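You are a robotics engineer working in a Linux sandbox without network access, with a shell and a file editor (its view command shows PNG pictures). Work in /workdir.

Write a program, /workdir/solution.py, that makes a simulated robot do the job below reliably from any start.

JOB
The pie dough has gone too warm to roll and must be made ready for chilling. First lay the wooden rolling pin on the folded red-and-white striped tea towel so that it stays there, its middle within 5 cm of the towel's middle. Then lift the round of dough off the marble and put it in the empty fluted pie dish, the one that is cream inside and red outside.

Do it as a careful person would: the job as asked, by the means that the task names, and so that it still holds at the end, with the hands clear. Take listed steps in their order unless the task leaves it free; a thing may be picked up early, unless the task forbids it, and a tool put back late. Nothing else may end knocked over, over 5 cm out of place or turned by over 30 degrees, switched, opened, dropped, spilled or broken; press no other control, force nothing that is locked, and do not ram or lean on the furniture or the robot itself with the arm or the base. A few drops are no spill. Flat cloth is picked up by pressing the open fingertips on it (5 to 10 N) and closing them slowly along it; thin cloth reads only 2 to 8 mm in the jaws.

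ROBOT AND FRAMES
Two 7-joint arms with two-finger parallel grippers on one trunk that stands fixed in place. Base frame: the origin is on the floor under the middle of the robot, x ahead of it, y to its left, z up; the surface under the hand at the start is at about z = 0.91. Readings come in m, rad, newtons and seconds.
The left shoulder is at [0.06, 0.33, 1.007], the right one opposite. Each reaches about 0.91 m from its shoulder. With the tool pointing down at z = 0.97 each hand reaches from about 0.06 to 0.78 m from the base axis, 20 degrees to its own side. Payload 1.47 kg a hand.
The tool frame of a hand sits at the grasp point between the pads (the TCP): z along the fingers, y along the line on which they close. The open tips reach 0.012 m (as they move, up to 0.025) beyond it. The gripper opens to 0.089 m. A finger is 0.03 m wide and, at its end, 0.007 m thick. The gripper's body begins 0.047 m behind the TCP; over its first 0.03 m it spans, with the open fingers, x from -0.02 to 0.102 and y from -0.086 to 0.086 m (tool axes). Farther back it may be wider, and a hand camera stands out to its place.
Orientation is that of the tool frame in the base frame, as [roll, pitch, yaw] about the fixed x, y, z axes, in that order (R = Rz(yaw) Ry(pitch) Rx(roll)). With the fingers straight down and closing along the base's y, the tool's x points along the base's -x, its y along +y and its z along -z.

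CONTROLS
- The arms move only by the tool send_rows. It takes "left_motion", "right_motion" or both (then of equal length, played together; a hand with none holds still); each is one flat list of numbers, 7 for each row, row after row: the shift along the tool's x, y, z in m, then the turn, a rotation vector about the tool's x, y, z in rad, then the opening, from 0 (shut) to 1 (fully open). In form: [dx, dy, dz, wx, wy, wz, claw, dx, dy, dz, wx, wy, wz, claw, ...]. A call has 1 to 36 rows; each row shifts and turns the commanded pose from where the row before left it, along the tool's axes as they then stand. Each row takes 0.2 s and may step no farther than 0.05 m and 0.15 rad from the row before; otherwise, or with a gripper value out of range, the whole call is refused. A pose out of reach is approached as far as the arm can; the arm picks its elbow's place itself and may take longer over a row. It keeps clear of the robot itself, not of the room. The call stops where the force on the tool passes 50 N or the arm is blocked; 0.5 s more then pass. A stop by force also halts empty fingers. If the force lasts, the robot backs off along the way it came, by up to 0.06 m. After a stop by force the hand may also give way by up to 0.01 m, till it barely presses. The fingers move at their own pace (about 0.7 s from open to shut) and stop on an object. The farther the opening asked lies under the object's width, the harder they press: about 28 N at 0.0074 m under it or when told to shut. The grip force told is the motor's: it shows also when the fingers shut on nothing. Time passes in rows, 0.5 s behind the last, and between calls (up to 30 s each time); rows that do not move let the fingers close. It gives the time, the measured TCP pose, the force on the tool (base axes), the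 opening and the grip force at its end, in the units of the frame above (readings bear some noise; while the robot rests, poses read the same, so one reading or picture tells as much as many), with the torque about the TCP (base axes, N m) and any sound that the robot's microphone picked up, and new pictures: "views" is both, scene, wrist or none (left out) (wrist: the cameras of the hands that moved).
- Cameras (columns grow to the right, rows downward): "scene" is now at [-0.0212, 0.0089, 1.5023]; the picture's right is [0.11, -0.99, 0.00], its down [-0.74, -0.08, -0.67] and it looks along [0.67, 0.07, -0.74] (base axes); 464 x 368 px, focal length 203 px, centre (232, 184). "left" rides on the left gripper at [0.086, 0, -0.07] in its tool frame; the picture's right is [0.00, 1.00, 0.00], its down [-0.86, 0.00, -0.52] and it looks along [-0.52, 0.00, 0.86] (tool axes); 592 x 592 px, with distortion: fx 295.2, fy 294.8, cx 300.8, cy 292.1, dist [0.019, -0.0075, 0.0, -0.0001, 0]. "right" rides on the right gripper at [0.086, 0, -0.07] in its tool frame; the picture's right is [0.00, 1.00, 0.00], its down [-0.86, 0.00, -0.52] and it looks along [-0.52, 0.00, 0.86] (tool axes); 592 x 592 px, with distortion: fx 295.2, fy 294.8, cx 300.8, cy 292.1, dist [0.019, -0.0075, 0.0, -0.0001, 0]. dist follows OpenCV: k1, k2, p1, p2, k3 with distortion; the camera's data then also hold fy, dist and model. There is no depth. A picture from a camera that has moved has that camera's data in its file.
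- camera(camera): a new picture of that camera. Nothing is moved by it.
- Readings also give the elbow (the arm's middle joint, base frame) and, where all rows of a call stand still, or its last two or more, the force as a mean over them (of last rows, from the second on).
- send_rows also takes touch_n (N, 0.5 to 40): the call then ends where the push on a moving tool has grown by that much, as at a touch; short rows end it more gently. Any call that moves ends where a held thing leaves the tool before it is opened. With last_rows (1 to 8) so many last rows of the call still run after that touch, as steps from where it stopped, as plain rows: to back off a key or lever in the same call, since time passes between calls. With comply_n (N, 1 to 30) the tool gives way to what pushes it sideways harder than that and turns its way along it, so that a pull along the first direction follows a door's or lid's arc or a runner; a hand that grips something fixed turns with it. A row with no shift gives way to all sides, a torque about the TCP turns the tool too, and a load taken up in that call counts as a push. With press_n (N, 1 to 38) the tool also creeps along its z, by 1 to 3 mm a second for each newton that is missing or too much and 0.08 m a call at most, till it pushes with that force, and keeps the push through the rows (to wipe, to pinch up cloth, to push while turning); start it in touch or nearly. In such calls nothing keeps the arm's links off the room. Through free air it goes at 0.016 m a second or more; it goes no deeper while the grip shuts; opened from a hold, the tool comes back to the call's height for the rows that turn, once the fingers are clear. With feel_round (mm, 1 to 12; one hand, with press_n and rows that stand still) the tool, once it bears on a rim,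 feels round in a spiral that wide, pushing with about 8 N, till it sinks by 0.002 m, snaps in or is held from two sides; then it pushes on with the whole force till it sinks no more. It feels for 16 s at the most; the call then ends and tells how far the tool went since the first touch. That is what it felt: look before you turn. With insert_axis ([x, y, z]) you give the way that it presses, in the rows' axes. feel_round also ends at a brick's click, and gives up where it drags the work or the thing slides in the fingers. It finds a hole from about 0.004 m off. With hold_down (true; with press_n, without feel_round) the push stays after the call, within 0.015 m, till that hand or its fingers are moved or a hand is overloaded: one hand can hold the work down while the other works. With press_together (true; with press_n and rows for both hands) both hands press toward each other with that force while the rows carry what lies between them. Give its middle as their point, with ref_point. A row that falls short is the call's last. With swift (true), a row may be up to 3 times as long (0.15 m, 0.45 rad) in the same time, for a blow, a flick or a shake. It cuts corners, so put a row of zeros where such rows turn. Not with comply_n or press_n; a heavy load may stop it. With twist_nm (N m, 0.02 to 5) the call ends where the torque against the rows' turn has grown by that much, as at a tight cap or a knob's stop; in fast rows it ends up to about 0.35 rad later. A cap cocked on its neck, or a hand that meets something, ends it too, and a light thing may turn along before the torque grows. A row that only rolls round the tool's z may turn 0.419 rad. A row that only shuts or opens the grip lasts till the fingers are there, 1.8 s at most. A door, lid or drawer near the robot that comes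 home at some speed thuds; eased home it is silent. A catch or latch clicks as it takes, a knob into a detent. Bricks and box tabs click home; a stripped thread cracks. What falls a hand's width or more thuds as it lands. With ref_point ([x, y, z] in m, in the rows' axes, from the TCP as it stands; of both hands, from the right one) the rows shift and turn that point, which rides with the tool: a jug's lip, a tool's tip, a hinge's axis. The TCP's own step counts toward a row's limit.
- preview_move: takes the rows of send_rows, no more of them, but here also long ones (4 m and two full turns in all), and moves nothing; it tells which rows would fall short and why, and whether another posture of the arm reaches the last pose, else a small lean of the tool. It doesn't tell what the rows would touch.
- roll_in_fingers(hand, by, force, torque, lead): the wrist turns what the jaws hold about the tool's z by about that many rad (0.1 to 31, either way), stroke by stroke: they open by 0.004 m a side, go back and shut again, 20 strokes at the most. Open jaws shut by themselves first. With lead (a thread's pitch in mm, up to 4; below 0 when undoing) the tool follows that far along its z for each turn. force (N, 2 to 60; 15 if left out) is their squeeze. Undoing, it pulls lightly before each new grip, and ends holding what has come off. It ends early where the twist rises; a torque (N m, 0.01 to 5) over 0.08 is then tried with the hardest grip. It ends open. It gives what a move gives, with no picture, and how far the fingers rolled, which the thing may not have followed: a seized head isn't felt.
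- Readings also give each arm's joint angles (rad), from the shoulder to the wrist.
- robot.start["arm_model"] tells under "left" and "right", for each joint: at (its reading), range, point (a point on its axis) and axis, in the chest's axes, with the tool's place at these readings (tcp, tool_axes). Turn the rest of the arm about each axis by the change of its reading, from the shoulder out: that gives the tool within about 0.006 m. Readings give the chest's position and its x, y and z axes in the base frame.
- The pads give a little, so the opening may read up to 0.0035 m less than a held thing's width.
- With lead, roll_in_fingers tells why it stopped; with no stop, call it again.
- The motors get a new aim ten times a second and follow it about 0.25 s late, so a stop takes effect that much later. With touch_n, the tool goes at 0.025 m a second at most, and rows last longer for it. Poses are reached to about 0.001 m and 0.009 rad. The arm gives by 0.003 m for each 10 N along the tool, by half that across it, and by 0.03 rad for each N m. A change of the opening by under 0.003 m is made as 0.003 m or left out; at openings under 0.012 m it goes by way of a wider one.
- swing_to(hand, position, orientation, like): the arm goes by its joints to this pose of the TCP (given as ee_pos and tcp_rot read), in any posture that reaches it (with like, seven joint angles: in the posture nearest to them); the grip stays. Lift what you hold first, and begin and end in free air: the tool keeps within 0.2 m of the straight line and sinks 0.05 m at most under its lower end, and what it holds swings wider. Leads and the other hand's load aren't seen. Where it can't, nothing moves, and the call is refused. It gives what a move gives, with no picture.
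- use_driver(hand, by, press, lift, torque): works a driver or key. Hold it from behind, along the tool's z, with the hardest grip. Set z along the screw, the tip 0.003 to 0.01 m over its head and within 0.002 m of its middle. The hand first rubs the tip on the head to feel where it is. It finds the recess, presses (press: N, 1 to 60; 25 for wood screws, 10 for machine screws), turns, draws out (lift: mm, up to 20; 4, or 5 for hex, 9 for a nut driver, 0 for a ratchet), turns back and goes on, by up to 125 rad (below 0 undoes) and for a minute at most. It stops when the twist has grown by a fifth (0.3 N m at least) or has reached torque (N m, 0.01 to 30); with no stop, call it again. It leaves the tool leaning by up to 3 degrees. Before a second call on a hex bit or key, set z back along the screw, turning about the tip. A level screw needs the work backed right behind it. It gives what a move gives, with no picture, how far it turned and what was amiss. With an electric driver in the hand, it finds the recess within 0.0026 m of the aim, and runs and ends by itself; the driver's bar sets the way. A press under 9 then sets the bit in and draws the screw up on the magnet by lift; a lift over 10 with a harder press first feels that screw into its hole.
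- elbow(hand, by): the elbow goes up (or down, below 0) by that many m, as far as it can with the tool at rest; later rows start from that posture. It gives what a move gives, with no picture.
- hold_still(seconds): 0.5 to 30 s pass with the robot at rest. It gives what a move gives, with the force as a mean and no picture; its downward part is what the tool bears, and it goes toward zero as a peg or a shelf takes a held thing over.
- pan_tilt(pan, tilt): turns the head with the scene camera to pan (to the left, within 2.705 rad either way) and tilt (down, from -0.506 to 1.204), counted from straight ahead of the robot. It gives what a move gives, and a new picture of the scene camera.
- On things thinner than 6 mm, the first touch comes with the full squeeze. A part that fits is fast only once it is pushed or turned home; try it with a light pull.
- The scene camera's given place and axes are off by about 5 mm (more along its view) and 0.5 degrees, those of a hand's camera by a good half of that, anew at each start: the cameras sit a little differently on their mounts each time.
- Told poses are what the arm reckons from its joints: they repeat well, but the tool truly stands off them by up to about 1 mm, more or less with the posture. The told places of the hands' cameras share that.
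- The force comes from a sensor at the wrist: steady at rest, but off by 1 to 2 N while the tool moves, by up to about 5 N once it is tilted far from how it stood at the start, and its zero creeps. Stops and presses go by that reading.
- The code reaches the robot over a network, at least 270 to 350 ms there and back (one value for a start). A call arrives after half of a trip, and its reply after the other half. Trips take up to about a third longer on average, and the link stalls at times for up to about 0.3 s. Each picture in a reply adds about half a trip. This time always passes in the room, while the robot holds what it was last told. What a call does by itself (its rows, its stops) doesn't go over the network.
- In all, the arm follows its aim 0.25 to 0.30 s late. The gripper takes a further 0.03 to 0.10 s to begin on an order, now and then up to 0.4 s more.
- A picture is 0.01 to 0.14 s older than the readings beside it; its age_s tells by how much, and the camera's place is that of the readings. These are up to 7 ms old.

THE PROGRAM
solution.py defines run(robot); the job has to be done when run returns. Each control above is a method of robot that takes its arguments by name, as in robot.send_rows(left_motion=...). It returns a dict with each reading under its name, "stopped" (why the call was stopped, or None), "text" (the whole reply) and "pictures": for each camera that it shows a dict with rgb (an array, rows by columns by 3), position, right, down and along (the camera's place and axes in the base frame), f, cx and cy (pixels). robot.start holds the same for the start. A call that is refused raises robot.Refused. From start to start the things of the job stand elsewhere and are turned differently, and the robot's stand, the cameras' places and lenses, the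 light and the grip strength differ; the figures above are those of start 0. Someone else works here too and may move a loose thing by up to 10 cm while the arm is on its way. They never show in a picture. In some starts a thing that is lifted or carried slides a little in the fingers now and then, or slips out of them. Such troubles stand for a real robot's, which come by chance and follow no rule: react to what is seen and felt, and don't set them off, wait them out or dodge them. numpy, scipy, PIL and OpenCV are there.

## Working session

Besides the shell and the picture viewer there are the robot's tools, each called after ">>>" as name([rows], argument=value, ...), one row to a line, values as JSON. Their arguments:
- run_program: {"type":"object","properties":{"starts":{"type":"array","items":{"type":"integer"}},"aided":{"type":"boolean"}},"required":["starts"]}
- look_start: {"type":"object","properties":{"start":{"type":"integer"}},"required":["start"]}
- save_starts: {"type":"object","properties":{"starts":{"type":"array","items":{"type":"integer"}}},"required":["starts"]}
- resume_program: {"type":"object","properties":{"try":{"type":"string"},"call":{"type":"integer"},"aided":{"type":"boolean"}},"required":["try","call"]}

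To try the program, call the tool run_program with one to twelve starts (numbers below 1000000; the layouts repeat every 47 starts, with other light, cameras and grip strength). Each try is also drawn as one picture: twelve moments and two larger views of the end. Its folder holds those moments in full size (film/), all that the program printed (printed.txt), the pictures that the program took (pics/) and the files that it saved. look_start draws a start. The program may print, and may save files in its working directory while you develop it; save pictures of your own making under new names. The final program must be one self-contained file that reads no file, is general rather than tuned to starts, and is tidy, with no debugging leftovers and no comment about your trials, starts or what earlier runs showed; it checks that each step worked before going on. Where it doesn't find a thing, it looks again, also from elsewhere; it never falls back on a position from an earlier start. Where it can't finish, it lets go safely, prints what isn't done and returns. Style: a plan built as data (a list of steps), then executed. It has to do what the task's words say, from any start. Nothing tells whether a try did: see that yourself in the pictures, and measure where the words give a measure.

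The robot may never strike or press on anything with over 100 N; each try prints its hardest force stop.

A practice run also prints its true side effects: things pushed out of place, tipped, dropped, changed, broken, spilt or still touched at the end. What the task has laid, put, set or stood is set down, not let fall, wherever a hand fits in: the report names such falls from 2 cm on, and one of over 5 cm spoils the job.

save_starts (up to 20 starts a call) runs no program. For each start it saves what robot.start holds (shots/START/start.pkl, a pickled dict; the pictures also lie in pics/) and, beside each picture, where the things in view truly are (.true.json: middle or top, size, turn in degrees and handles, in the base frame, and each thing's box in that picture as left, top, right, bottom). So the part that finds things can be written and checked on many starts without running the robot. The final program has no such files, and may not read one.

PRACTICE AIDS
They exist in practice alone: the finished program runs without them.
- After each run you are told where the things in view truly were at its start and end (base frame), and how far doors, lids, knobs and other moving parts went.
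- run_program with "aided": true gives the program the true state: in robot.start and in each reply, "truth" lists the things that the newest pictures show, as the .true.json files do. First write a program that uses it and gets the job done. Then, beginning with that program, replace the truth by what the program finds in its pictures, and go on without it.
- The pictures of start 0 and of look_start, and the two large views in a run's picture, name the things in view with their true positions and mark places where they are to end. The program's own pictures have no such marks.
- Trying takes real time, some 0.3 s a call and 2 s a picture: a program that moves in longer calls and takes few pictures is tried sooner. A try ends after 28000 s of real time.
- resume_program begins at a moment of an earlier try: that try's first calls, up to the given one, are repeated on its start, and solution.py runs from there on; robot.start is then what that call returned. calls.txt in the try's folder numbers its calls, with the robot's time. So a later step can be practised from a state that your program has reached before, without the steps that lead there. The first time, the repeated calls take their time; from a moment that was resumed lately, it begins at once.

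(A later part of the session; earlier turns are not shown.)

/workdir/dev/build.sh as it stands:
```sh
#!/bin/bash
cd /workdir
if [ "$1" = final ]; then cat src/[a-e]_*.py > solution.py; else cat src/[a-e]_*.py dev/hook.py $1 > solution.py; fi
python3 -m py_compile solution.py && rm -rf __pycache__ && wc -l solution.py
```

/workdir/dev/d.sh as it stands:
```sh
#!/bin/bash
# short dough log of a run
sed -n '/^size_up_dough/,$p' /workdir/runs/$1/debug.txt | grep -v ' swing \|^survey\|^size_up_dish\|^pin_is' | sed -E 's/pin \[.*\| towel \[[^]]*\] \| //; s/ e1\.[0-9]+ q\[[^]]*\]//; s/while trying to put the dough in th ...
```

>>> run_program(starts=[114,118,119,120,121,122,123,141,142,143])

```text
start 114: the program ran to its end; ended at 224 s after 99 calls; force stops 0; side effects: none; picture: runs/037_start114/film.png
truly, at the start (base frame, m): rolling pin middle [0.614, -0.081, 0.942], turned -92.0 degrees; folded tea towel middle [0.848, 0.032, 0.918], turned -42.0 degrees; pie dough middle [0.612, -0.029, 0.918]; pie dish middle [0.504, 0.409, 0.932], turned -176.0 degrees
truly, at the end (base frame, m): rolling pin middle [0.849, 0.033, 0.947], turned -60.0 degrees; folded tea towel middle [0.848, 0.032, 0.918], turned -42.0 degrees; pie dough middle [0.509, 0.408, 0.929]; pie dish middle [0.504, 0.409, 0.932], turned -176.0 degrees; front left hob knob middle [0.488, -0.578, 0.924], turned to 0.0 degrees (shut 0.0, open 180.0); back left hob knob middle [0.488, -0.668, 0.924], turned to 0.0 degrees (shut 0.0, open 180.0); pastry strip middle [0.436, 0.746, 0.916]; pastry strip middle [0.483, 0.746, 0.916]; back right hob knob middle [0.488, -0.758, 0.924], turned to 0.0 degrees (shut 0.0, open 180.0); oven mode dial middle [0.324, -0.512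, 0.817], turned to 0.0 degrees (shut 0.0, open 270.0)
truly, parts that move: front left hob knob turns from 0 (shut) to 180 (open) degrees: 0 at the start, 0 to 0 on the way, 0 at the end; oven mode dial turns from 0 (shut) to 270 (open) degrees: 0 at the start, 0 to 0 on the way, 0 at the end; back left hob knob turns from 0 (shut) to 180 (open) degrees: 0 at the start, 0 to 0 on the way, 0 at the end; back right hob knob turns from 0 (shut) to 180 (open) degrees: 0 at the start, 0 to 0 on the way, 0 at the end; baking unit top drawer slides from 0 (shut) to 420 (open) mm: 0 at the start, 0 to 0 on the way, 0 at the end
INJECT vantage 0 overexposed right
Setback while trying to lay the rolling pin on the tea towel: the towel is not where it was.
Setback while trying to lay the rolling pin on the tea towel: the pin is not where it was.
Done.

start 118: the program ran to its end; ended at 123 s after 56 calls; force stops 0; side effects: none; picture: runs/037_start118/film.png
truly, at the start (base frame, m): rolling pin middle [0.664, -0.181, 0.942], turned -91.0 degrees; folded tea towel middle [0.931, -0.24, 0.918], turned 15.0 degrees; pie dough middle [0.662, -0.129, 0.918]; pie dish middle [0.57, 0.291, 0.932], turned 103.0 degrees
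truly, at the end (base frame, m): rolling pin middle [0.928, -0.237, 0.947], turned -146.0 degrees; folded tea towel middle [0.931, -0.24, 0.918], turned 15.0 degrees; pie dough middle [0.567, 0.297, 0.931]; pie dish middle [0.57, 0.291, 0.932], turned 103.0 degrees; pastry strip middle [0.486, 0.646, 0.916]; pastry strip middle [0.533, 0.646, 0.916]; front left hob knob middle [0.538, -0.678, 0.924], turned to 0.0 degrees (shut 0.0, open 180.0); oven mode dial middle [0.374, -0.612, 0.817], turned to 0.0 degrees (shut 0.0, open 270.0); pastry strip middle [0.577, 0.649, 0.916]
truly, parts that move: front left hob knob turns from 0 (shut) to 180 (open) degrees: 0 at the start, 0 to 0 on the way, 0 at the end; oven mode dial turns from 0 (shut) to 270 (open) degrees: 0 at the start, 0 to 0 on the way, 0 at the end; baking unit top drawer slides from 0 (shut) to 420 (open) mm: 0 at the start, 0 to 0 on the way, 0 at the end
INJECT vantage 0 overexposed scene
Done.

start 119: the program ran to its end; ended at 168 s after 79 calls; force stops 0; side effects: none; picture: runs/037_start119/film.png
truly, at the start (base frame, m): rolling pin middle [0.614, -0.081, 0.942], turned -91.0 degrees; folded tea towel middle [0.904, -0.199, 0.918], turned -63.0 degrees; pie dough middle [0.612, -0.029, 0.918]; pie dish middle [0.455, 0.354, 0.932], turned 5.0 degrees; front left hob knob middle [0.488, -0.578, 0.924], turned to 0.0 degrees (shut 0.0, open 180.0)
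truly, at the end (base frame, m): rolling pin middle [0.902, -0.195, 0.947], turned -162.0 degrees; folded tea towel middle [0.904, -0.199, 0.918], turned -63.0 degrees; pie dough middle [0.454, 0.352, 0.929]; pie dish middle [0.455, 0.354, 0.932], turned 5.0 degrees; front left hob knob middle [0.488, -0.578, 0.924], turned to 0.0 degrees (shut 0.0, open 180.0); back left hob knob middle [0.488, -0.668, 0.924], turned to 0.0 degrees (shut 0.0, open 180.0); pastry strip middle [0.436, 0.746, 0.916]; pastry strip middle [0.483, 0.746, 0.916]; back right hob knob middle [0.488, -0.758, 0.924], turned to 0.0 degrees (shut 0.0, open 180.0); oven mode dial middle [0.324, -0.512, 0.817], turned to 0.0 degrees (shut 0.0, open 270.0); pastry strip middle [0.527, 0.749, 0.916]
truly, parts that move: front left hob knob turns from 0 (shut) to 180 (open) degrees: 0 at the start, 0 to 0 on the way, 0 at the end; back left hob knob turns from 0 (shut) to 180 (open) degrees: 0 at the start, 0 to 0 on the way, 0 at the end; back right hob knob turns from 0 (shut) to 180 (open) degrees: 0 at the start, 0 to 0 on the way, 0 at the end; oven mode dial turns from 0 (shut) to 270 (open) degrees: 0 at the start, 0 to 0 on the way, 0 at the end; baking unit top drawer slides from 0 (shut) to 420 (open) mm: 0 at the start, 0 to 0 on the way, 0 at the end; baking unit middle drawer slides from 0 (shut) to 420 (open) mm: 0 at the start, 0 to 0 on the way, 0 at the end
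INJECT vantage 1 overexposed right
Done.

start 120: the program ran to its end; ended at 224 s after 100 calls; force stops 0; side effects: none; picture: runs/037_start120/film.png
truly, at the start (base frame, m): rolling pin middle [0.514, -0.231, 0.942], turned -92.0 degrees; folded tea towel middle [0.821, -0.105, 0.918], turned -118.0 degrees; pie dough middle [0.512, -0.179, 0.918]; pie dish middle [0.346, 0.244, 0.932], turned 175.0 degrees; flour bowl middle [0.68, 0.23, 0.944], turned -90.0 degrees
truly, at the end (base frame, m): rolling pin middle [0.826, -0.103, 0.947], turned -55.0 degrees; folded tea towel middle [0.822, -0.106, 0.918], turned -118.0 degrees; pie dough middle [0.347, 0.243, 0.929]; pie dish middle [0.346, 0.244, 0.932], turned 175.0 degrees; pastry strip middle [0.336, 0.596, 0.916]; pastry strip middle [0.383, 0.596, 0.916]; pastry strip middle [0.427, 0.599, 0.916]; pastry strip middle [0.476, 0.596, 0.916]; front left hob knob middle [0.388, -0.728, 0.924], turned to 0.0 degrees (shut 0.0, open 180.0); baking sheet middle [0.5, 0.598, 0.919], turned 0.0 degrees; pastry strip middle [0.524, 0.593, 0.916]; back left hob knob middle [0.388, -0.818, 0.924], turned to 0.0 degrees (shut 0.0, open 180.0); pastry strip middle [0.576, 0.602, 0.916]
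truly, parts that move: front left hob knob turns from 0 (shut) to 180 (open) degrees: 0 at the start, 0 to 0 on the way, 0 at the end; back left hob knob turns from 0 (shut) to 180 (open) degrees: 0 at the start, 0 to 0 on the way, 0 at the end; baking unit top drawer slides from 0 (shut) to 420 (open) mm: 0 at the start, 0 to 0 on the way, 0 at the end
INJECT vantage 0 overexposed left
Setback while trying to lay the rolling pin on the tea towel: the towel is not where it was.
Done.

start 121: the program ran to its end; ended at 129 s after 59 calls; force stops 0; side effects: none; picture: runs/037_start121/film.png
truly, at the start (base frame, m): rolling pin middle [0.564, -0.081, 0.942], turned -91.0 degrees; folded tea towel middle [0.822, -0.085, 0.918], turned 18.0 degrees; pie dough middle [0.562, -0.029, 0.918]; pie dish middle [0.501, 0.32, 0.932], turned -85.0 degrees
truly, at the end (base frame, m): rolling pin middle [0.827, -0.083, 0.947], turned -132.0 degrees; folded tea towel middle [0.822, -0.085, 0.918], turned 18.0 degrees; pie dough middle [0.504, 0.322, 0.93]; pie dish middle [0.501, 0.32, 0.932], turned -85.0 degrees; front left hob knob middle [0.438, -0.578, 0.924], turned to 0.0 degrees (shut 0.0, open 180.0); back left hob knob middle [0.438, -0.668, 0.924], turned to 0.0 degrees (shut 0.0, open 180.0); pastry strip middle [0.386, 0.746, 0.916]; pastry strip middle [0.433, 0.746, 0.916]; back right hob knob middle [0.438, -0.758, 0.924], turned to 0.0 degrees (shut 0.0, open 180.0); pastry strip middle [0.477, 0.749, 0.916]; oven mode dial middle [0.274, -0.512, 0.817], turned to 0.0 degrees (shut 0.0, open 270.0); pastry strip middle [0.526, 0.746, 0.916]
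truly, parts that move: front left hob knob turns from 0 (shut) to 180 (open) degrees: 0 at the start, 0 to 0 on the way, 0 at the end; oven mode dial turns from 0 (shut) to 270 (open) degrees: 0 at the start, 0 to 0 on the way, 0 at the end; back left hob knob turns from 0 (shut) to 180 (open) degrees: 0 at the start, 0 to 0 on the way, 0 at the end; baking unit top drawer slides from 0 (shut) to 420 (open) mm: 0 at the start, 0 to 0 on the way, 0 at the end; baking unit middle drawer slides from 0 (shut) to 420 (open) mm: 0 at the start, 0 to 0 on the way, 0 at the end; back right hob knob turns from 0 (shut) to 180 (open) degrees: 0 at the start, 0 to 0 on the way, 0 at the end
INJECT vantage 1 overexposed left
Done.

start 122: the program ran to its end; ended at 130 s after 59 calls; force stops 0; side effects: none; picture: runs/037_start122/film.png
truly, at the start (base frame, m): rolling pin middle [0.614, -0.131, 0.942], turned -92.0 degrees; folded tea towel middle [0.857, -0.223, 0.918], turned -124.0 degrees; pie dough middle [0.612, -0.079, 0.918]; pie dish middle [0.483, 0.317, 0.932], turned -84.0 degrees
truly, at the end (base frame, m): rolling pin middle [0.853, -0.22, 0.947], turned -157.0 degrees; folded tea towel middle [0.857, -0.223, 0.918], turned -124.0 degrees; pie dough middle [0.481, 0.319, 0.929]; pie dish middle [0.483, 0.317, 0.932], turned -84.0 degrees; front left hob knob middle [0.488, -0.628, 0.924], turned to 0.0 degrees (shut 0.0, open 180.0); pastry strip middle [0.436, 0.696, 0.916]; pastry strip middle [0.483, 0.696, 0.916]; back left hob knob middle [0.488, -0.718, 0.924], turned to 0.0 degrees (shut 0.0, open 180.0); pastry strip middle [0.527, 0.699, 0.916]; oven mode dial middle [0.324, -0.562, 0.817], turned to 0.0 degrees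 (shut 0.0, open 270.0)
truly, parts that move: front left hob knob turns from 0 (shut) to 180 (open) degrees: 0 at the start, 0 to 0 on the way, 0 at the end; back left hob knob turns from 0 (shut) to 180 (open) degrees: 0 at the start, 0 to 0 on the way, 0 at the end; oven mode dial turns from 0 (shut) to 270 (open) degrees: 0 at the start, 0 to 0 on the way, 0 at the end; baking unit top drawer slides from 0 (shut) to 420 (open) mm: 0 at the start, 0 to 0 on the way, 0 at the end
INJECT vantage 1 overexposed left
Done.

start 123: the program ran to its end; ended at 121 s after 56 calls; force stops 0; side effects: none; picture: runs/037_start123/film.png
truly, at the start (base frame, m): rolling pin middle [0.614, -0.231, 0.942], turned -92.0 degrees; folded tea towel middle [0.885, -0.186, 0.918], turned -8.0 degrees; pie dough middle [0.612, -0.179, 0.918]; pie dish middle [0.533, 0.202, 0.932], turned -168.0 degrees
truly, at the end (base frame, m): rolling pin middle [0.879, -0.183, 0.947], turned -127.0 degrees; folded tea towel middle [0.885, -0.186, 0.918], turned -8.0 degrees; pie dough middle [0.521, 0.201, 0.929]; pie dish middle [0.533, 0.202, 0.932], turned -168.0 degrees; pastry strip middle [0.436, 0.596, 0.916]; pastry strip middle [0.483, 0.596, 0.916]; pastry strip middle [0.527, 0.599, 0.916]; front left hob knob middle [0.488, -0.728, 0.924], turned to 0.0 degrees (shut 0.0, open 180.0); pastry strip middle [0.576, 0.596, 0.916]; oven mode dial middle [0.324, -0.662, 0.817], turned to 0.0 degrees (shut 0.0, open 270.0)
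truly, parts that move: front left hob knob turns from 0 (shut) to 180 (open) degrees: 0 at the start, 0 to 0 on the way, 0 at the end; oven mode dial turns from 0 (shut) to 270 (open) degrees: 0 at the start, 0 to 0 on the way, 0 at the end; baking unit top drawer slides from 0 (shut) to 420 (open) mm: 0 at the start, 0 to 0 on the way, 0 at the end
INJECT vantage 2 overexposed scene
Done.

start 141: the program ran to its end; ended at 201 s after 92 calls; force stops 0; side effects: none; picture: runs/037_start141/film.png
truly, at the start (base frame, m): rolling pin middle [0.564, -0.131, 0.942], turned -91.0 degrees; folded tea towel middle [0.851, 0.094, 0.918], turned -27.0 degrees; pie dough middle [0.562, -0.079, 0.918]; pie dish middle [0.397, 0.3, 0.932], turned -94.0 degrees; front left hob knob middle [0.438, -0.628, 0.924], turned to 0.0 degrees (shut 0.0, open 180.0)
truly, at the end (base frame, m): rolling pin middle [0.85, 0.091, 0.947], turned -31.0 degrees; folded tea towel middle [0.851, 0.094, 0.918], turned -27.0 degrees; pie dough middle [0.4, 0.303, 0.929]; pie dish middle [0.397, 0.3, 0.932], turned -94.0 degrees; front left hob knob middle [0.438, -0.628, 0.924], turned to 0.0 degrees (shut 0.0, open 180.0); pastry strip middle [0.386, 0.696, 0.916]; pastry strip middle [0.433, 0.696, 0.916]; back left hob knob middle [0.438, -0.718, 0.924], turned to 0.0 degrees (shut 0.0, open 180.0); pastry strip middle [0.477, 0.699, 0.916]; pastry strip middle [0.526, 0.696, 0.916]; oven mode dial middle [0.274, -0.562, 0.817], turned to 0.0 degrees (shut 0.0, open 270.0); back right hob knob middle [0.438, -0.808, 0.924], turned to 0.0 degrees (shut 0.0, open 180.0); baking sheet middle [0.55, 0.698, 0.919], turned 0.0 degrees
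truly, parts that move: front left hob knob turns from 0 (shut) to 180 (open) degrees: 0 at the start, 0 to 0 on the way, 0 at the end; back left hob knob turns from 0 (shut) to 180 (open) degrees: 0 at the start, 0 to 0 on the way, 0 at the end; oven mode dial turns from 0 (shut) to 270 (open) degrees: 0 at the start, 0 to 0 on the way, 0 at the end; baking unit top drawer slides from 0 (shut) to 420 (open) mm: 0 at the start, 0 to 0 on the way, 0 at the end; back right hob knob turns from 0 (shut) to 180 (open) degrees: 0 at the start, 0 to 0 on the way, 0 at the end
INJECT vantage 2 overexposed left
Done.

start 142: the program ran to its end; ended at 123 s after 56 calls; force stops 0; side effects: none; picture: runs/037_start142/film.png
truly, at the start (base frame, m): rolling pin middle [0.614, -0.331, 0.942], turned -92.0 degrees; folded tea towel middle [0.935, -0.269, 0.918], turned 28.0 degrees; pie dough middle [0.612, -0.279, 0.918]; pie dish middle [0.536, 0.102, 0.932], turned 172.0 degrees
truly, at the end (base frame, m): rolling pin middle [0.926, -0.266, 0.947], turned -146.0 degrees; folded tea towel middle [0.935, -0.269, 0.918], turned 28.0 degrees; pie dough middle [0.54, 0.098, 0.93]; pie dish middle [0.536, 0.102, 0.932], turned 172.0 degrees; pastry strip middle [0.436, 0.496, 0.916]; pastry strip middle [0.483, 0.496, 0.916]; pastry strip middle [0.527, 0.499, 0.916]; pastry strip middle [0.576, 0.496, 0.916]
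truly, parts that move: baking unit top drawer slides from 0 (shut) to 420 (open) mm: 0 at the start, 0 to 0 on the way, 0 at the end; baking unit middle drawer slides from 0 (shut) to 420 (open) mm: 0 at the start, 0 to 0 on the way, 0 at the end
INJECT vantage 1 overexposed scene
Done.

start 143: the program ran to its end; ended at 143 s after 65 calls; force stops 0; side effects: none; picture: runs/037_start143/film.png
truly, at the start (base frame, m): rolling pin middle [0.664, -0.181, 0.942], turned -92.0 degrees; folded tea towel middle [0.884, -0.092, 0.918], turned -62.0 degrees; pie dough middle [0.662, -0.129, 0.918]; pie dish middle [0.548, 0.251, 0.932], turned 175.0 degrees
truly, at the end (base frame, m): rolling pin middle [0.889, -0.088, 0.947], turned -131.0 degrees; folded tea towel middle [0.884, -0.092, 0.918], turned -62.0 degrees; pie dough middle [0.549, 0.255, 0.93]; pie dish middle [0.548, 0.251, 0.932], turned 175.0 degrees; pastry strip middle [0.486, 0.646, 0.916]; pastry strip middle [0.533, 0.646, 0.916]; front left hob knob middle [0.538, -0.678, 0.924], turned to 0.0 degrees (shut 0.0, open 180.0); oven mode dial middle [0.374, -0.612, 0.817], turned to 0.0 degrees (shut 0.0, open 270.0); pastry strip middle [0.577, 0.649, 0.916]
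truly, parts that move: front left hob knob turns from 0 (shut) to 180 (open) degrees: 0 at the start, 0 to 0 on the way, 0 at the end; oven mode dial turns from 0 (shut) to 270 (open) degrees: 0 at the start, 0 to 0 on the way, 0 at the end; baking unit top drawer slides from 0 (shut) to 420 (open) mm: 0 at the start, 0 to 0 on the way, 0 at the end
INJECT vantage 2 overexposed left
Done.
```

View /workdir/runs/037_start120/film.png

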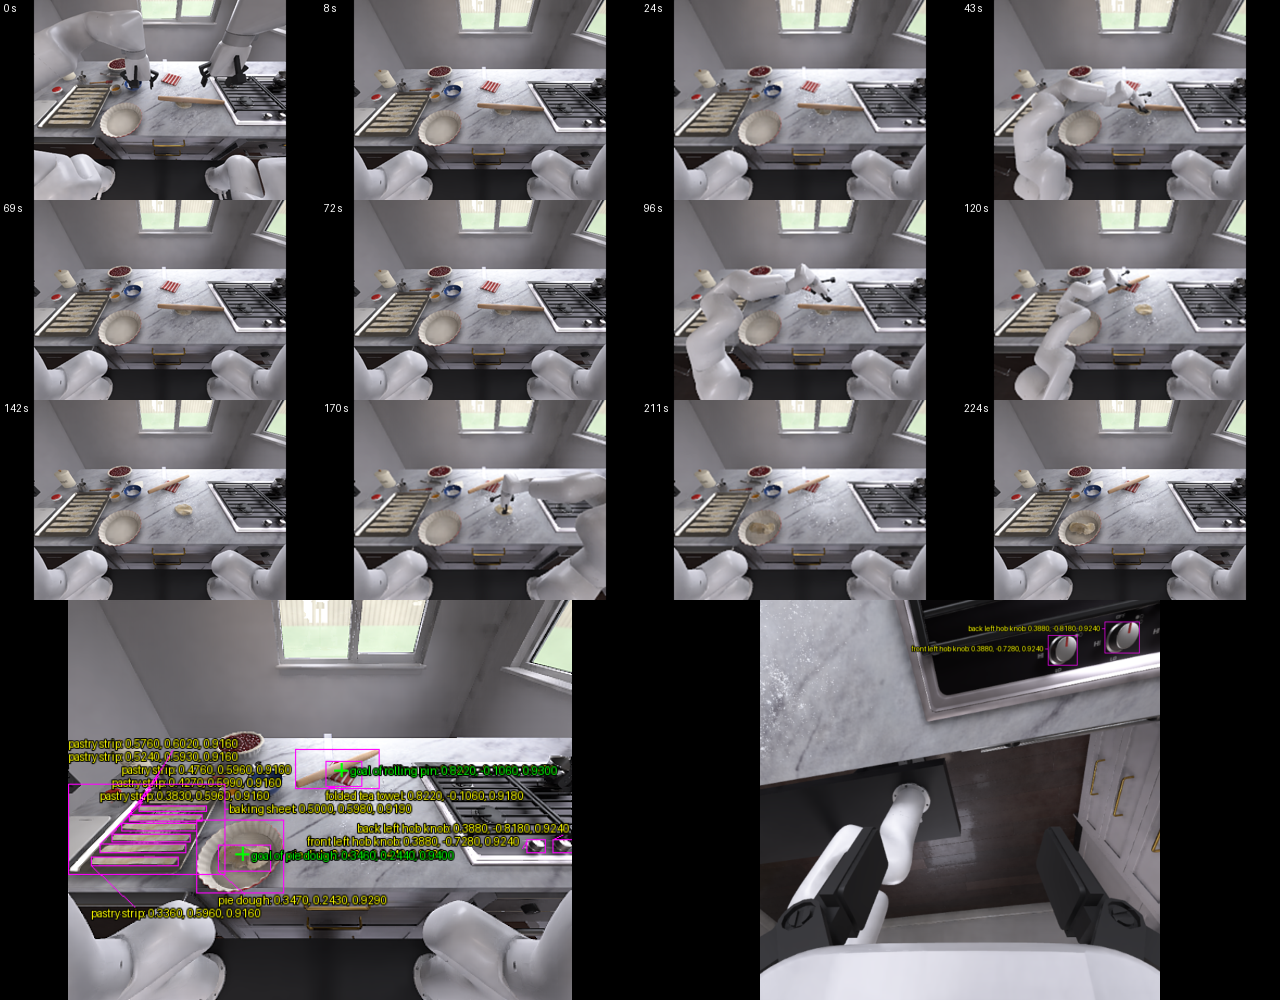

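```bash
cd /workdir && dev/build.sh
```

```text
1136 solution.py
```

>>> run_program(starts=[116,144,145,146,147,148,149,151,152,153,154,155])

```text
start 116: the program ran to its end; ended at 253 s after 103 calls; force stops 0; side effects: none; picture: runs/038_start116/film.png
truly, at the start (base frame, m): rolling pin middle [0.564, -0.281, 0.942], turned -92.0 degrees; folded tea towel middle [0.892, -0.064, 0.918], turned 177.0 degrees; pie dough middle [0.562, -0.229, 0.918]; pie dish middle [0.443, 0.156, 0.932], turned -153.0 degrees
truly, at the end (base frame, m): rolling pin middle [0.897, -0.061, 0.947], turned -134.0 degrees; folded tea towel middle [0.893, -0.064, 0.918], turned 176.0 degrees; pie dough middle [0.439, 0.159, 0.935]; pie dish middle [0.443, 0.156, 0.932], turned -153.0 degrees; pastry strip middle [0.386, 0.546, 0.916]; pastry strip middle [0.433, 0.546, 0.916]; pastry strip middle [0.477, 0.549, 0.916]; pastry strip middle [0.526, 0.546, 0.916]; baking sheet middle [0.55, 0.548, 0.919], turned 0.0 degrees; front left hob knob middle [0.438, -0.778, 0.924], turned to 0.0 degrees (shut 0.0, open 180.0); pastry strip middle [0.574, 0.543, 0.916]
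truly, parts that move: front left hob knob turns from 0 (shut) to 180 (open) degrees: 0 at the start, 0 to 0 on the way, 0 at the end; baking unit top drawer slides from 0 (shut) to 420 (open) mm: 0 at the start, 0 to 0 on the way, 0 at the end; baking unit middle drawer slides from 0 (shut) to 420 (open) mm: 0 at the start, 0 to 0 on the way, 0 at the end
Setback while trying to put the dough in the pie dish: the dish is not where it was.
Done.

start 144: the program ran to its end; ended at 106 s after 49 calls; force stops 0; side effects: none; picture: runs/038_start144/film.png
truly, at the start (base frame, m): rolling pin middle [0.614, -0.131, 0.942], turned -92.0 degrees; folded tea towel middle [0.804, -0.198, 0.918], turned 151.0 degrees; pie dough middle [0.612, -0.079, 0.918]; pie dish middle [0.545, 0.313, 0.932], turned -92.0 degrees
truly, at the end (base frame, m): rolling pin middle [0.8, -0.196, 0.947], turned -147.0 degrees; folded tea towel middle [0.804, -0.198, 0.918], turned 151.0 degrees; pie dough middle [0.544, 0.315, 0.929]; pie dish middle [0.545, 0.313, 0.932], turned -92.0 degrees; front left hob knob middle [0.488, -0.628, 0.924], turned to 0.0 degrees (shut 0.0, open 180.0); pastry strip middle [0.436, 0.696, 0.916]; pastry strip middle [0.483, 0.696, 0.916]; back left hob knob middle [0.488, -0.718, 0.924], turned to 0.0 degrees (shut 0.0, open 180.0); pastry strip middle [0.527, 0.699, 0.916]; oven mode dial middle [0.324, -0.562, 0.817], turned to 0.0 degrees (shut 0.0, open 270.0)
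truly, parts that move: front left hob knob turns from 0 (shut) to 180 (open) degrees: 0 at the start, 0 to 0 on the way, 0 at the end; oven mode dial turns from 0 (shut) to 270 (open) degrees: 0 at the start, 0 to 0 on the way, 0 at the end; back left hob knob turns from 0 (shut) to 180 (open) degrees: 0 at the start, 0 to 0 on the way, 0 at the end; baking unit top drawer slides from 0 (shut) to 420 (open) mm: 0 at the start, 0 to 0 on the way, 0 at the end
Done.

start 145: the program ran to its end; ended at 110 s after 49 calls; force stops 0; side effects: none; picture: runs/038_start145/film.png
truly, at the start (base frame, m): rolling pin middle [0.614, -0.181, 0.942], turned -92.0 degrees; folded tea towel middle [0.855, -0.3, 0.918], turned -117.0 degrees; pie dough middle [0.612, -0.129, 0.918]; pie dish middle [0.529, 0.252, 0.932], turned -90.0 degrees
truly, at the end (base frame, m): rolling pin middle [0.856, -0.301, 0.947], turned -162.0 degrees; folded tea towel middle [0.855, -0.3, 0.918], turned -117.0 degrees; pie dough middle [0.531, 0.256, 0.93]; pie dish middle [0.529, 0.252, 0.932], turned -90.0 degrees; pastry strip middle [0.436, 0.646, 0.916]; pastry strip middle [0.483, 0.646, 0.916]; front left hob knob middle [0.488, -0.678, 0.924], turned to 0.0 degrees (shut 0.0, open 180.0); pastry strip middle [0.527, 0.649, 0.916]; back left hob knob middle [0.488, -0.768, 0.924], turned to 0.0 degrees (shut 0.0, open 180.0); oven mode dial middle [0.324, -0.612, 0.817], turned to 0.0 degrees (shut 0.0, open 270.0); pastry strip middle [0.576, 0.646, 0.916]
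truly, parts that move: front left hob knob turns from 0 (shut) to 180 (open) degrees: 0 at the start, 0 to 0 on the way, 0 at the end; back left hob knob turns from 0 (shut) to 180 (open) degrees: 0 at the start, 0 to 0 on the way, 0 at the end; oven mode dial turns from 0 (shut) to 270 (open) degrees: 0 at the start, 0 to 0 on the way, 0 at the end; baking unit top drawer slides from 0 (shut) to 420 (open) mm: 0 at the start, 0 to 0 on the way, 0 at the end
Done.

start 146: the program ran to its end; ended at 112 s after 51 calls; force stops 0; side effects: none; picture: runs/038_start146/film.png
truly, at the start (base frame, m): rolling pin middle [0.564, -0.281, 0.942], turned -92.0 degrees; folded tea towel middle [0.9, -0.272, 0.918], turned 76.0 degrees; pie dough middle [0.562, -0.229, 0.918]; pie dish middle [0.458, 0.137, 0.932], turned 173.0 degrees; flour bowl middle [0.73, 0.18, 0.944], turned -90.0 degrees
truly, at the end (base frame, m): rolling pin middle [0.9, -0.268, 0.947], turned -137.0 degrees; folded tea towel middle [0.9, -0.272, 0.918], turned 76.0 degrees; pie dough middle [0.462, 0.133, 0.929]; pie dish middle [0.458, 0.137, 0.932], turned 173.0 degrees; pastry strip middle [0.386, 0.546, 0.916]; pastry strip middle [0.433, 0.546, 0.916]; pastry strip middle [0.477, 0.549, 0.916]; pastry strip middle [0.526, 0.546, 0.916]; baking sheet middle [0.55, 0.548, 0.919], turned 0.0 degrees; front left hob knob middle [0.438, -0.778, 0.924], turned to 0.0 degrees (shut 0.0, open 180.0); pastry strip middle [0.574, 0.543, 0.916]
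truly, parts that move: front left hob knob turns from 0 (shut) to 180 (open) degrees: 0 at the start, 0 to 0 on the way, 0 at the end; baking unit top drawer slides from 0 (shut) to 420 (open) mm: 0 at the start, 0 to 0 on the way, 0 at the end; baking unit middle drawer slides from 0 (shut) to 420 (open) mm: 0 at the start, 0 to 0 on the way, 0 at the end
Done.

start 147: the program ran to its end; ended at 110 s after 49 calls; force stops 0; side effects: none; picture: runs/038_start147/film.png
truly, at the start (base frame, m): rolling pin middle [0.614, -0.131, 0.942], turned -92.0 degrees; folded tea towel middle [0.872, -0.036, 0.918], turned 145.0 degrees; pie dough middle [0.612, -0.079, 0.918]; pie dish middle [0.525, 0.298, 0.932], turned -163.0 degrees; front left hob knob middle [0.488, -0.628, 0.924], turned to 0.0 degrees (shut 0.0, open 180.0); back left hob knob middle [0.488, -0.718, 0.924], turned to 0.0 degrees (shut 0.0, open 180.0); back right hob knob middle [0.488, -0.808, 0.924], turned to 0.0 degrees (shut 0.0, open 180.0); oven mode dial middle [0.324, -0.562, 0.817], turned to 0.0 degrees (shut 0.0, open 270.0); front right hob knob middle [0.488, -0.898, 0.924], turned to 0.0 degrees (shut 0.0, open 180.0); hob grate middle [0.723, -0.584, 0.931], turned -90.0 degrees
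truly, at the end (base frame, m): rolling pin middle [0.865, -0.033, 0.947], turned -126.0 degrees; folded tea towel middle [0.873, -0.034, 0.918], turned 145.0 degrees; pie dough middle [0.527, 0.299, 0.93]; pie dish middle [0.525, 0.298, 0.932], turned -163.0 degrees; front left hob knob middle [0.488, -0.628, 0.924], turned to 0.0 degrees (shut 0.0, open 180.0); pastry strip middle [0.436, 0.696, 0.916]; pastry strip middle [0.483, 0.696, 0.916]; back left hob knob middle [0.488, -0.718, 0.924], turned to 0.0 degrees (shut 0.0, open 180.0); pastry strip middle [0.527, 0.699, 0.916]; oven mode dial middle [0.324, -0.562, 0.817], turned to 0.0 degrees (shut 0.0, open 270.0)
truly, parts that move: front left hob knob turns from 0 (shut) to 180 (open) degrees: 0 at the start, 0 to 0 on the way, 0 at the end; back left hob knob turns from 0 (shut) to 180 (open) degrees: 0 at the start, 0 to 0 on the way, 0 at the end; back right hob knob turns from 0 (shut) to 180 (open) degrees: 0 at the start, 0 to 0 on the way, 0 at the end; oven mode dial turns from 0 (shut) to 270 (open) degrees: 0 at the start, 0 to 0 on the way, 0 at the end; front right hob knob turns from 0 (shut) to 180 (open) degrees: 0 at the start, 0 to 0 on the way, 0 at the end; baking unit top drawer slides from 0 (shut) to 420 (open) mm: 0 at the start, 0 to 0 on the way, 0 at the end
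Done.

start 148: the program ran to its end; ended at 106 s after 49 calls; force stops 0; side effects: none; picture: runs/038_start148/film.png
truly, at the start (base frame, m): rolling pin middle [0.664, -0.131, 0.942], turned -91.0 degrees; folded tea towel middle [0.867, -0.08, 0.918], turned 36.0 degrees; pie dough middle [0.662, -0.079, 0.918]; pie dish middle [0.519, 0.34, 0.932], turned 106.0 degrees; front left hob knob middle [0.538, -0.628, 0.924], turned to 0.0 degrees (shut 0.0, open 180.0); back left hob knob middle [0.538, -0.718, 0.924], turned to 0.0 degrees (shut 0.0, open 180.0); oven mode dial middle [0.374, -0.562, 0.817], turned to 0.0 degrees (shut 0.0, open 270.0); back right hob knob middle [0.538, -0.808, 0.924], turned to 0.0 degrees (shut 0.0, open 180.0)
truly, at the end (base frame, m): rolling pin middle [0.868, -0.076, 0.947], turned -126.0 degrees; folded tea towel middle [0.867, -0.08, 0.918], turned 36.0 degrees; pie dough middle [0.517, 0.344, 0.93]; pie dish middle [0.519, 0.34, 0.932], turned 106.0 degrees; pastry strip middle [0.486, 0.696, 0.916]; front left hob knob middle [0.538, -0.628, 0.924], turned to 0.0 degrees (shut 0.0, open 180.0); pastry strip middle [0.533, 0.696, 0.916]; back left hob knob middle [0.538, -0.718, 0.924], turned to 0.0 degrees (shut 0.0, open 180.0); oven mode dial middle [0.374, -0.562, 0.817], turned to 0.0 degrees (shut 0.0, open 270.0)
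truly, parts that move: front left hob knob turns from 0 (shut) to 180 (open) degrees: 0 at the start, 0 to 0 on the way, 0 at the end; back left hob knob turns from 0 (shut) to 180 (open) degrees: 0 at the start, 0 to 0 on the way, 0 at the end; oven mode dial turns from 0 (shut) to 270 (open) degrees: 0 at the start, 0 to 0 on the way, 0 at the end; back right hob knob turns from 0 (shut) to 180 (open) degrees: 0 at the start, 0 to 0 on the way, 0 at the end; baking unit top drawer slides from 0 (shut) to 420 (open) mm: 0 at the start, 0 to 0 on the way, 0 at the end
Done.

start 149: the program ran to its end; ended at 110 s after 49 calls; force stops 0; side effects: none; picture: runs/038_start149/film.png
truly, at the start (base frame, m): rolling pin middle [0.614, -0.131, 0.942], turned -92.0 degrees; folded tea towel middle [0.838, -0.235, 0.918], turned -129.0 degrees; pie dough middle [0.612, -0.079, 0.918]; pie dish middle [0.474, 0.311, 0.932], turned 178.0 degrees
truly, at the end (base frame, m): rolling pin middle [0.836, -0.231, 0.947], turned -157.0 degrees; folded tea towel middle [0.838, -0.235, 0.918], turned -129.0 degrees; pie dough middle [0.477, 0.315, 0.93]; pie dish middle [0.474, 0.311, 0.932], turned 178.0 degrees; front left hob knob middle [0.488, -0.628, 0.924], turned to 0.0 degrees (shut 0.0, open 180.0); pastry strip middle [0.436, 0.696, 0.916]; pastry strip middle [0.483, 0.696, 0.916]; back left hob knob middle [0.488, -0.718, 0.924], turned to 0.0 degrees (shut 0.0, open 180.0); pastry strip middle [0.527, 0.699, 0.916]; oven mode dial middle [0.324, -0.562, 0.817], turned to 0.0 degrees (shut 0.0, open 270.0)
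truly, parts that move: front left hob knob turns from 0 (shut) to 180 (open) degrees: 0 at the start, 0 to 0 on the way, 0 at the end; back left hob knob turns from 0 (shut) to 180 (open) degrees: 0 at the start, 0 to 0 on the way, 0 at the end; oven mode dial turns from 0 (shut) to 270 (open) degrees: 0 at the start, 0 to 0 on the way, 0 at the end; baking unit top drawer slides from 0 (shut) to 420 (open) mm: 0 at the start, 0 to 0 on the way, 0 at the end
Done.

start 151: the program ran to its end; ended at 122 s after 51 calls; force stops 0; side effects: none; picture: runs/038_start151/film.png
truly, at the start (base frame, m): rolling pin middle [0.564, -0.281, 0.942], turned -92.0 degrees; folded tea towel middle [0.858, -0.232, 0.918], turned -6.0 degrees; pie dough middle [0.562, -0.229, 0.918]; pie dish middle [0.473, 0.209, 0.932], turned -11.0 degrees; front left hob knob middle [0.438, -0.778, 0.924], turned to 0.0 degrees (shut 0.0, open 180.0); back left hob knob middle [0.438, -0.868, 0.924], turned to 0.0 degrees (shut 0.0, open 180.0); oven mode dial middle [0.274, -0.712, 0.817], turned to 0.0 degrees (shut 0.0, open 270.0); back right hob knob middle [0.438, -0.958, 0.924], turned to 0.0 degrees (shut 0.0, open 180.0); flour bowl middle [0.73, 0.18, 0.944], turned -90.0 degrees
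truly, at the end (base frame, m): rolling pin middle [0.862, -0.233, 0.947], turned -122.0 degrees; folded tea towel middle [0.858, -0.232, 0.918], turned -6.0 degrees; pie dough middle [0.47, 0.204, 0.93]; pie dish middle [0.473, 0.209, 0.932], turned -11.0 degrees; pastry strip middle [0.386, 0.546, 0.916]; pastry strip middle [0.433, 0.546, 0.916]; pastry strip middle [0.477, 0.549, 0.916]; pastry strip middle [0.526, 0.546, 0.916]; baking sheet middle [0.55, 0.548, 0.919], turned 0.0 degrees; front left hob knob middle [0.438, -0.778, 0.924], turned to 0.0 degrees (shut 0.0, open 180.0); pastry strip middle [0.574, 0.543, 0.916]
truly, parts that move: front left hob knob turns from 0 (shut) to 180 (open) degrees: 0 at the start, 0 to 0 on the way, 0 at the end; back left hob knob turns from 0 (shut) to 180 (open) degrees: 0 at the start, 0 to 0 on the way, 0 at the end; oven mode dial turns from 0 (shut) to 270 (open) degrees: 0 at the start, 0 to 0 on the way, 0 at the end; back right hob knob turns from 0 (shut) to 180 (open) degrees: 0 at the start, 0 to 0 on the way, 0 at the end; baking unit top drawer slides from 0 (shut) to 420 (open) mm: 0 at the start, 0 to 0 on the way, 0 at the end
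Done.

start 152: the program ran to its end; ended at 108 s after 49 calls; force stops 0; side effects: none; picture: runs/038_start152/film.png
truly, at the start (base frame, m): rolling pin middle [0.664, -0.081, 0.942], turned -92.0 degrees; folded tea towel middle [0.889, 0.128, 0.918], turned 66.0 degrees; pie dough middle [0.662, -0.029, 0.918]; pie dish middle [0.54, 0.375, 0.932], turned 64.0 degrees; front left hob knob middle [0.538, -0.578, 0.924], turned to 0.0 degrees (shut 0.0, open 180.0); back left hob knob middle [0.538, -0.668, 0.924], turned to 0.0 degrees (shut 0.0, open 180.0); oven mode dial middle [0.374, -0.512, 0.817], turned to 0.0 degrees (shut 0.0, open 270.0); back right hob knob middle [0.538, -0.758, 0.924], turned to 0.0 degrees (shut 0.0, open 180.0); front right hob knob middle [0.538, -0.848, 0.924], turned to 0.0 degrees (shut 0.0, open 180.0); hob grate middle [0.773, -0.534, 0.931], turned -90.0 degrees; oven temperature dial middle [0.373, -0.852, 0.817], turned to 0.0 degrees (shut 0.0, open 260.0)
truly, at the end (base frame, m): rolling pin middle [0.886, 0.13, 0.947], turned -46.0 degrees; folded tea towel middle [0.89, 0.128, 0.918], turned 66.0 degrees; pie dough middle [0.538, 0.372, 0.929]; pie dish middle [0.54, 0.375, 0.932], turned 64.0 degrees; front left hob knob middle [0.538, -0.578, 0.924], turned to 0.0 degrees (shut 0.0, open 180.0); back left hob knob middle [0.538, -0.668, 0.924], turned to 0.0 degrees (shut 0.0, open 180.0); pastry strip middle [0.486, 0.746, 0.916]; oven mode dial middle [0.374, -0.512, 0.817], turned to 0.0 degrees (shut 0.0, open 270.0)
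truly, parts that move: front left hob knob turns from 0 (shut) to 180 (open) degrees: 0 at the start, 0 to 0 on the way, 0 at the end; back left hob knob turns from 0 (shut) to 180 (open) degrees: 0 at the start, 0 to 0 on the way, 0 at the end; oven mode dial turns from 0 (shut) to 270 (open) degrees: 0 at the start, 0 to 0 on the way, 0 at the end; back right hob knob turns from 0 (shut) to 180 (open) degrees: 0 at the start, 0 to 0 on the way, 0 at the end; front right hob knob turns from 0 (shut) to 180 (open) degrees: 0 at the start, 0 to 0 on the way, 0 at the end; oven temperature dial turns from 0 (shut) to 260 (open) degrees: 0 at the start, 0 to 0 on the way, 0 at the end; baking unit top drawer slides from 0 (shut) to 420 (open) mm: 0 at the start, 0 to 0 on the way, 0 at the end
Done.

start 153: the program ran to its end; ended at 105 s after 49 calls; force stops 0; side effects: none; picture: runs/038_start153/film.png
truly, at the start (base frame, m): rolling pin middle [0.614, -0.181, 0.942], turned -92.0 degrees; folded tea towel middle [0.848, -0.321, 0.918], turned -18.0 degrees; pie dough middle [0.612, -0.129, 0.918]; pie dish middle [0.471, 0.336, 0.932], turned 90.0 degrees
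truly, at the end (base frame, m): rolling pin middle [0.849, -0.319, 0.947], turned -167.0 degrees; folded tea towel middle [0.849, -0.321, 0.918], turned -18.0 degrees; pie dough middle [0.47, 0.34, 0.929]; pie dish middle [0.471, 0.336, 0.932], turned 90.0 degrees; pastry strip middle [0.436, 0.646, 0.916]; pastry strip middle [0.483, 0.646, 0.916]; front left hob knob middle [0.488, -0.678, 0.924], turned to 0.0 degrees (shut 0.0, open 180.0); pastry strip middle [0.527, 0.649, 0.916]; back left hob knob middle [0.488, -0.768, 0.924], turned to 0.0 degrees (shut 0.0, open 180.0); oven mode dial middle [0.324, -0.612, 0.817], turned to 0.0 degrees (shut 0.0, open 270.0); pastry strip middle [0.576, 0.646, 0.916]
truly, parts that move: front left hob knob turns from 0 (shut) to 180 (open) degrees: 0 at the start, 0 to 0 on the way, 0 at the end; back left hob knob turns from 0 (shut) to 180 (open) degrees: 0 at the start, 0 to 0 on the way, 0 at the end; oven mode dial turns from 0 (shut) to 270 (open) degrees: 0 at the start, 0 to 0 on the way, 0 at the end; baking unit top drawer slides from 0 (shut) to 420 (open) mm: 0 at the start, 0 to 0 on the way, 0 at the end
Done.

start 154: the program ran to its end; ended at 115 s after 51 calls; force stops 0; side effects: none; picture: runs/038_start154/film.png
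truly, at the start (base frame, m): rolling pin middle [0.614, -0.131, 0.942], turned -92.0 degrees; folded tea towel middle [0.832, -0.025, 0.918], turned -27.0 degrees; pie dough middle [0.612, -0.079, 0.918]; pie dish middle [0.497, 0.328, 0.932], turned 171.0 degrees
truly, at the end (base frame, m): rolling pin middle [0.831, -0.035, 0.947], turned -62.0 degrees; folded tea towel middle [0.832, -0.025, 0.918], turned -27.0 degrees; pie dough middle [0.496, 0.33, 0.93]; pie dish middle [0.497, 0.328, 0.932], turned 171.0 degrees; front left hob knob middle [0.488, -0.628, 0.924], turned to 0.0 degrees (shut 0.0, open 180.0); pastry strip middle [0.436, 0.696, 0.916]; pastry strip middle [0.483, 0.696, 0.916]; back left hob knob middle [0.488, -0.718, 0.924], turned to 0.0 degrees (shut 0.0, open 180.0); pastry strip middle [0.527, 0.699, 0.916]; oven mode dial middle [0.324, -0.562, 0.817], turned to 0.0 degrees (shut 0.0, open 270.0)
truly, parts that move: front left hob knob turns from 0 (shut) to 180 (open) degrees: 0 at the start, 0 to 0 on the way, 0 at the end; back left hob knob turns from 0 (shut) to 180 (open) degrees: 0 at the start, 0 to 0 on the way, 0 at the end; oven mode dial turns from 0 (shut) to 270 (open) degrees: 0 at the start, 0 to 0 on the way, 0 at the end; baking unit top drawer slides from 0 (shut) to 420 (open) mm: 0 at the start, 0 to 0 on the way, 0 at the end
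Done.

start 155: the program ran to its end; ended at 104 s after 49 calls; force stops 0; side effects: none; picture: runs/038_start155/film.png
truly, at the start (base frame, m): rolling pin middle [0.614, -0.131, 0.942], turned -92.0 degrees; folded tea towel middle [0.885, 0.063, 0.918], turned 15.0 degrees; pie dough middle [0.612, -0.079, 0.918]; pie dish middle [0.53, 0.27, 0.932], turned -90.0 degrees
truly, at the end (base frame, m): rolling pin middle [0.883, 0.066, 0.947], turned -46.0 degrees; folded tea towel middle [0.885, 0.063, 0.918], turned 15.0 degrees; pie dough middle [0.528, 0.27, 0.929]; pie dish middle [0.53, 0.27, 0.932], turned -90.0 degrees; front left hob knob middle [0.488, -0.628, 0.924], turned to 0.0 degrees (shut 0.0, open 180.0); pastry strip middle [0.436, 0.696, 0.916]; pastry strip middle [0.483, 0.696, 0.916]; back left hob knob middle [0.488, -0.718, 0.924], turned to 0.0 degrees (shut 0.0, open 180.0); pastry strip middle [0.527, 0.699, 0.916]; oven mode dial middle [0.324, -0.562, 0.817], turned to 0.0 degrees (shut 0.0, open 270.0)
truly, parts that move: front left hob knob turns from 0 (shut) to 180 (open) degrees: 0 at the start, 0 to 0 on the way, 0 at the end; back left hob knob turns from 0 (shut) to 180 (open) degrees: 0 at the start, 0 to 0 on the way, 0 at the end; oven mode dial turns from 0 (shut) to 270 (open) degrees: 0 at the start, 0 to 0 on the way, 0 at the end; baking unit top drawer slides from 0 (shut) to 420 (open) mm: 0 at the start, 0 to 0 on the way, 0 at the end
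Done.
```

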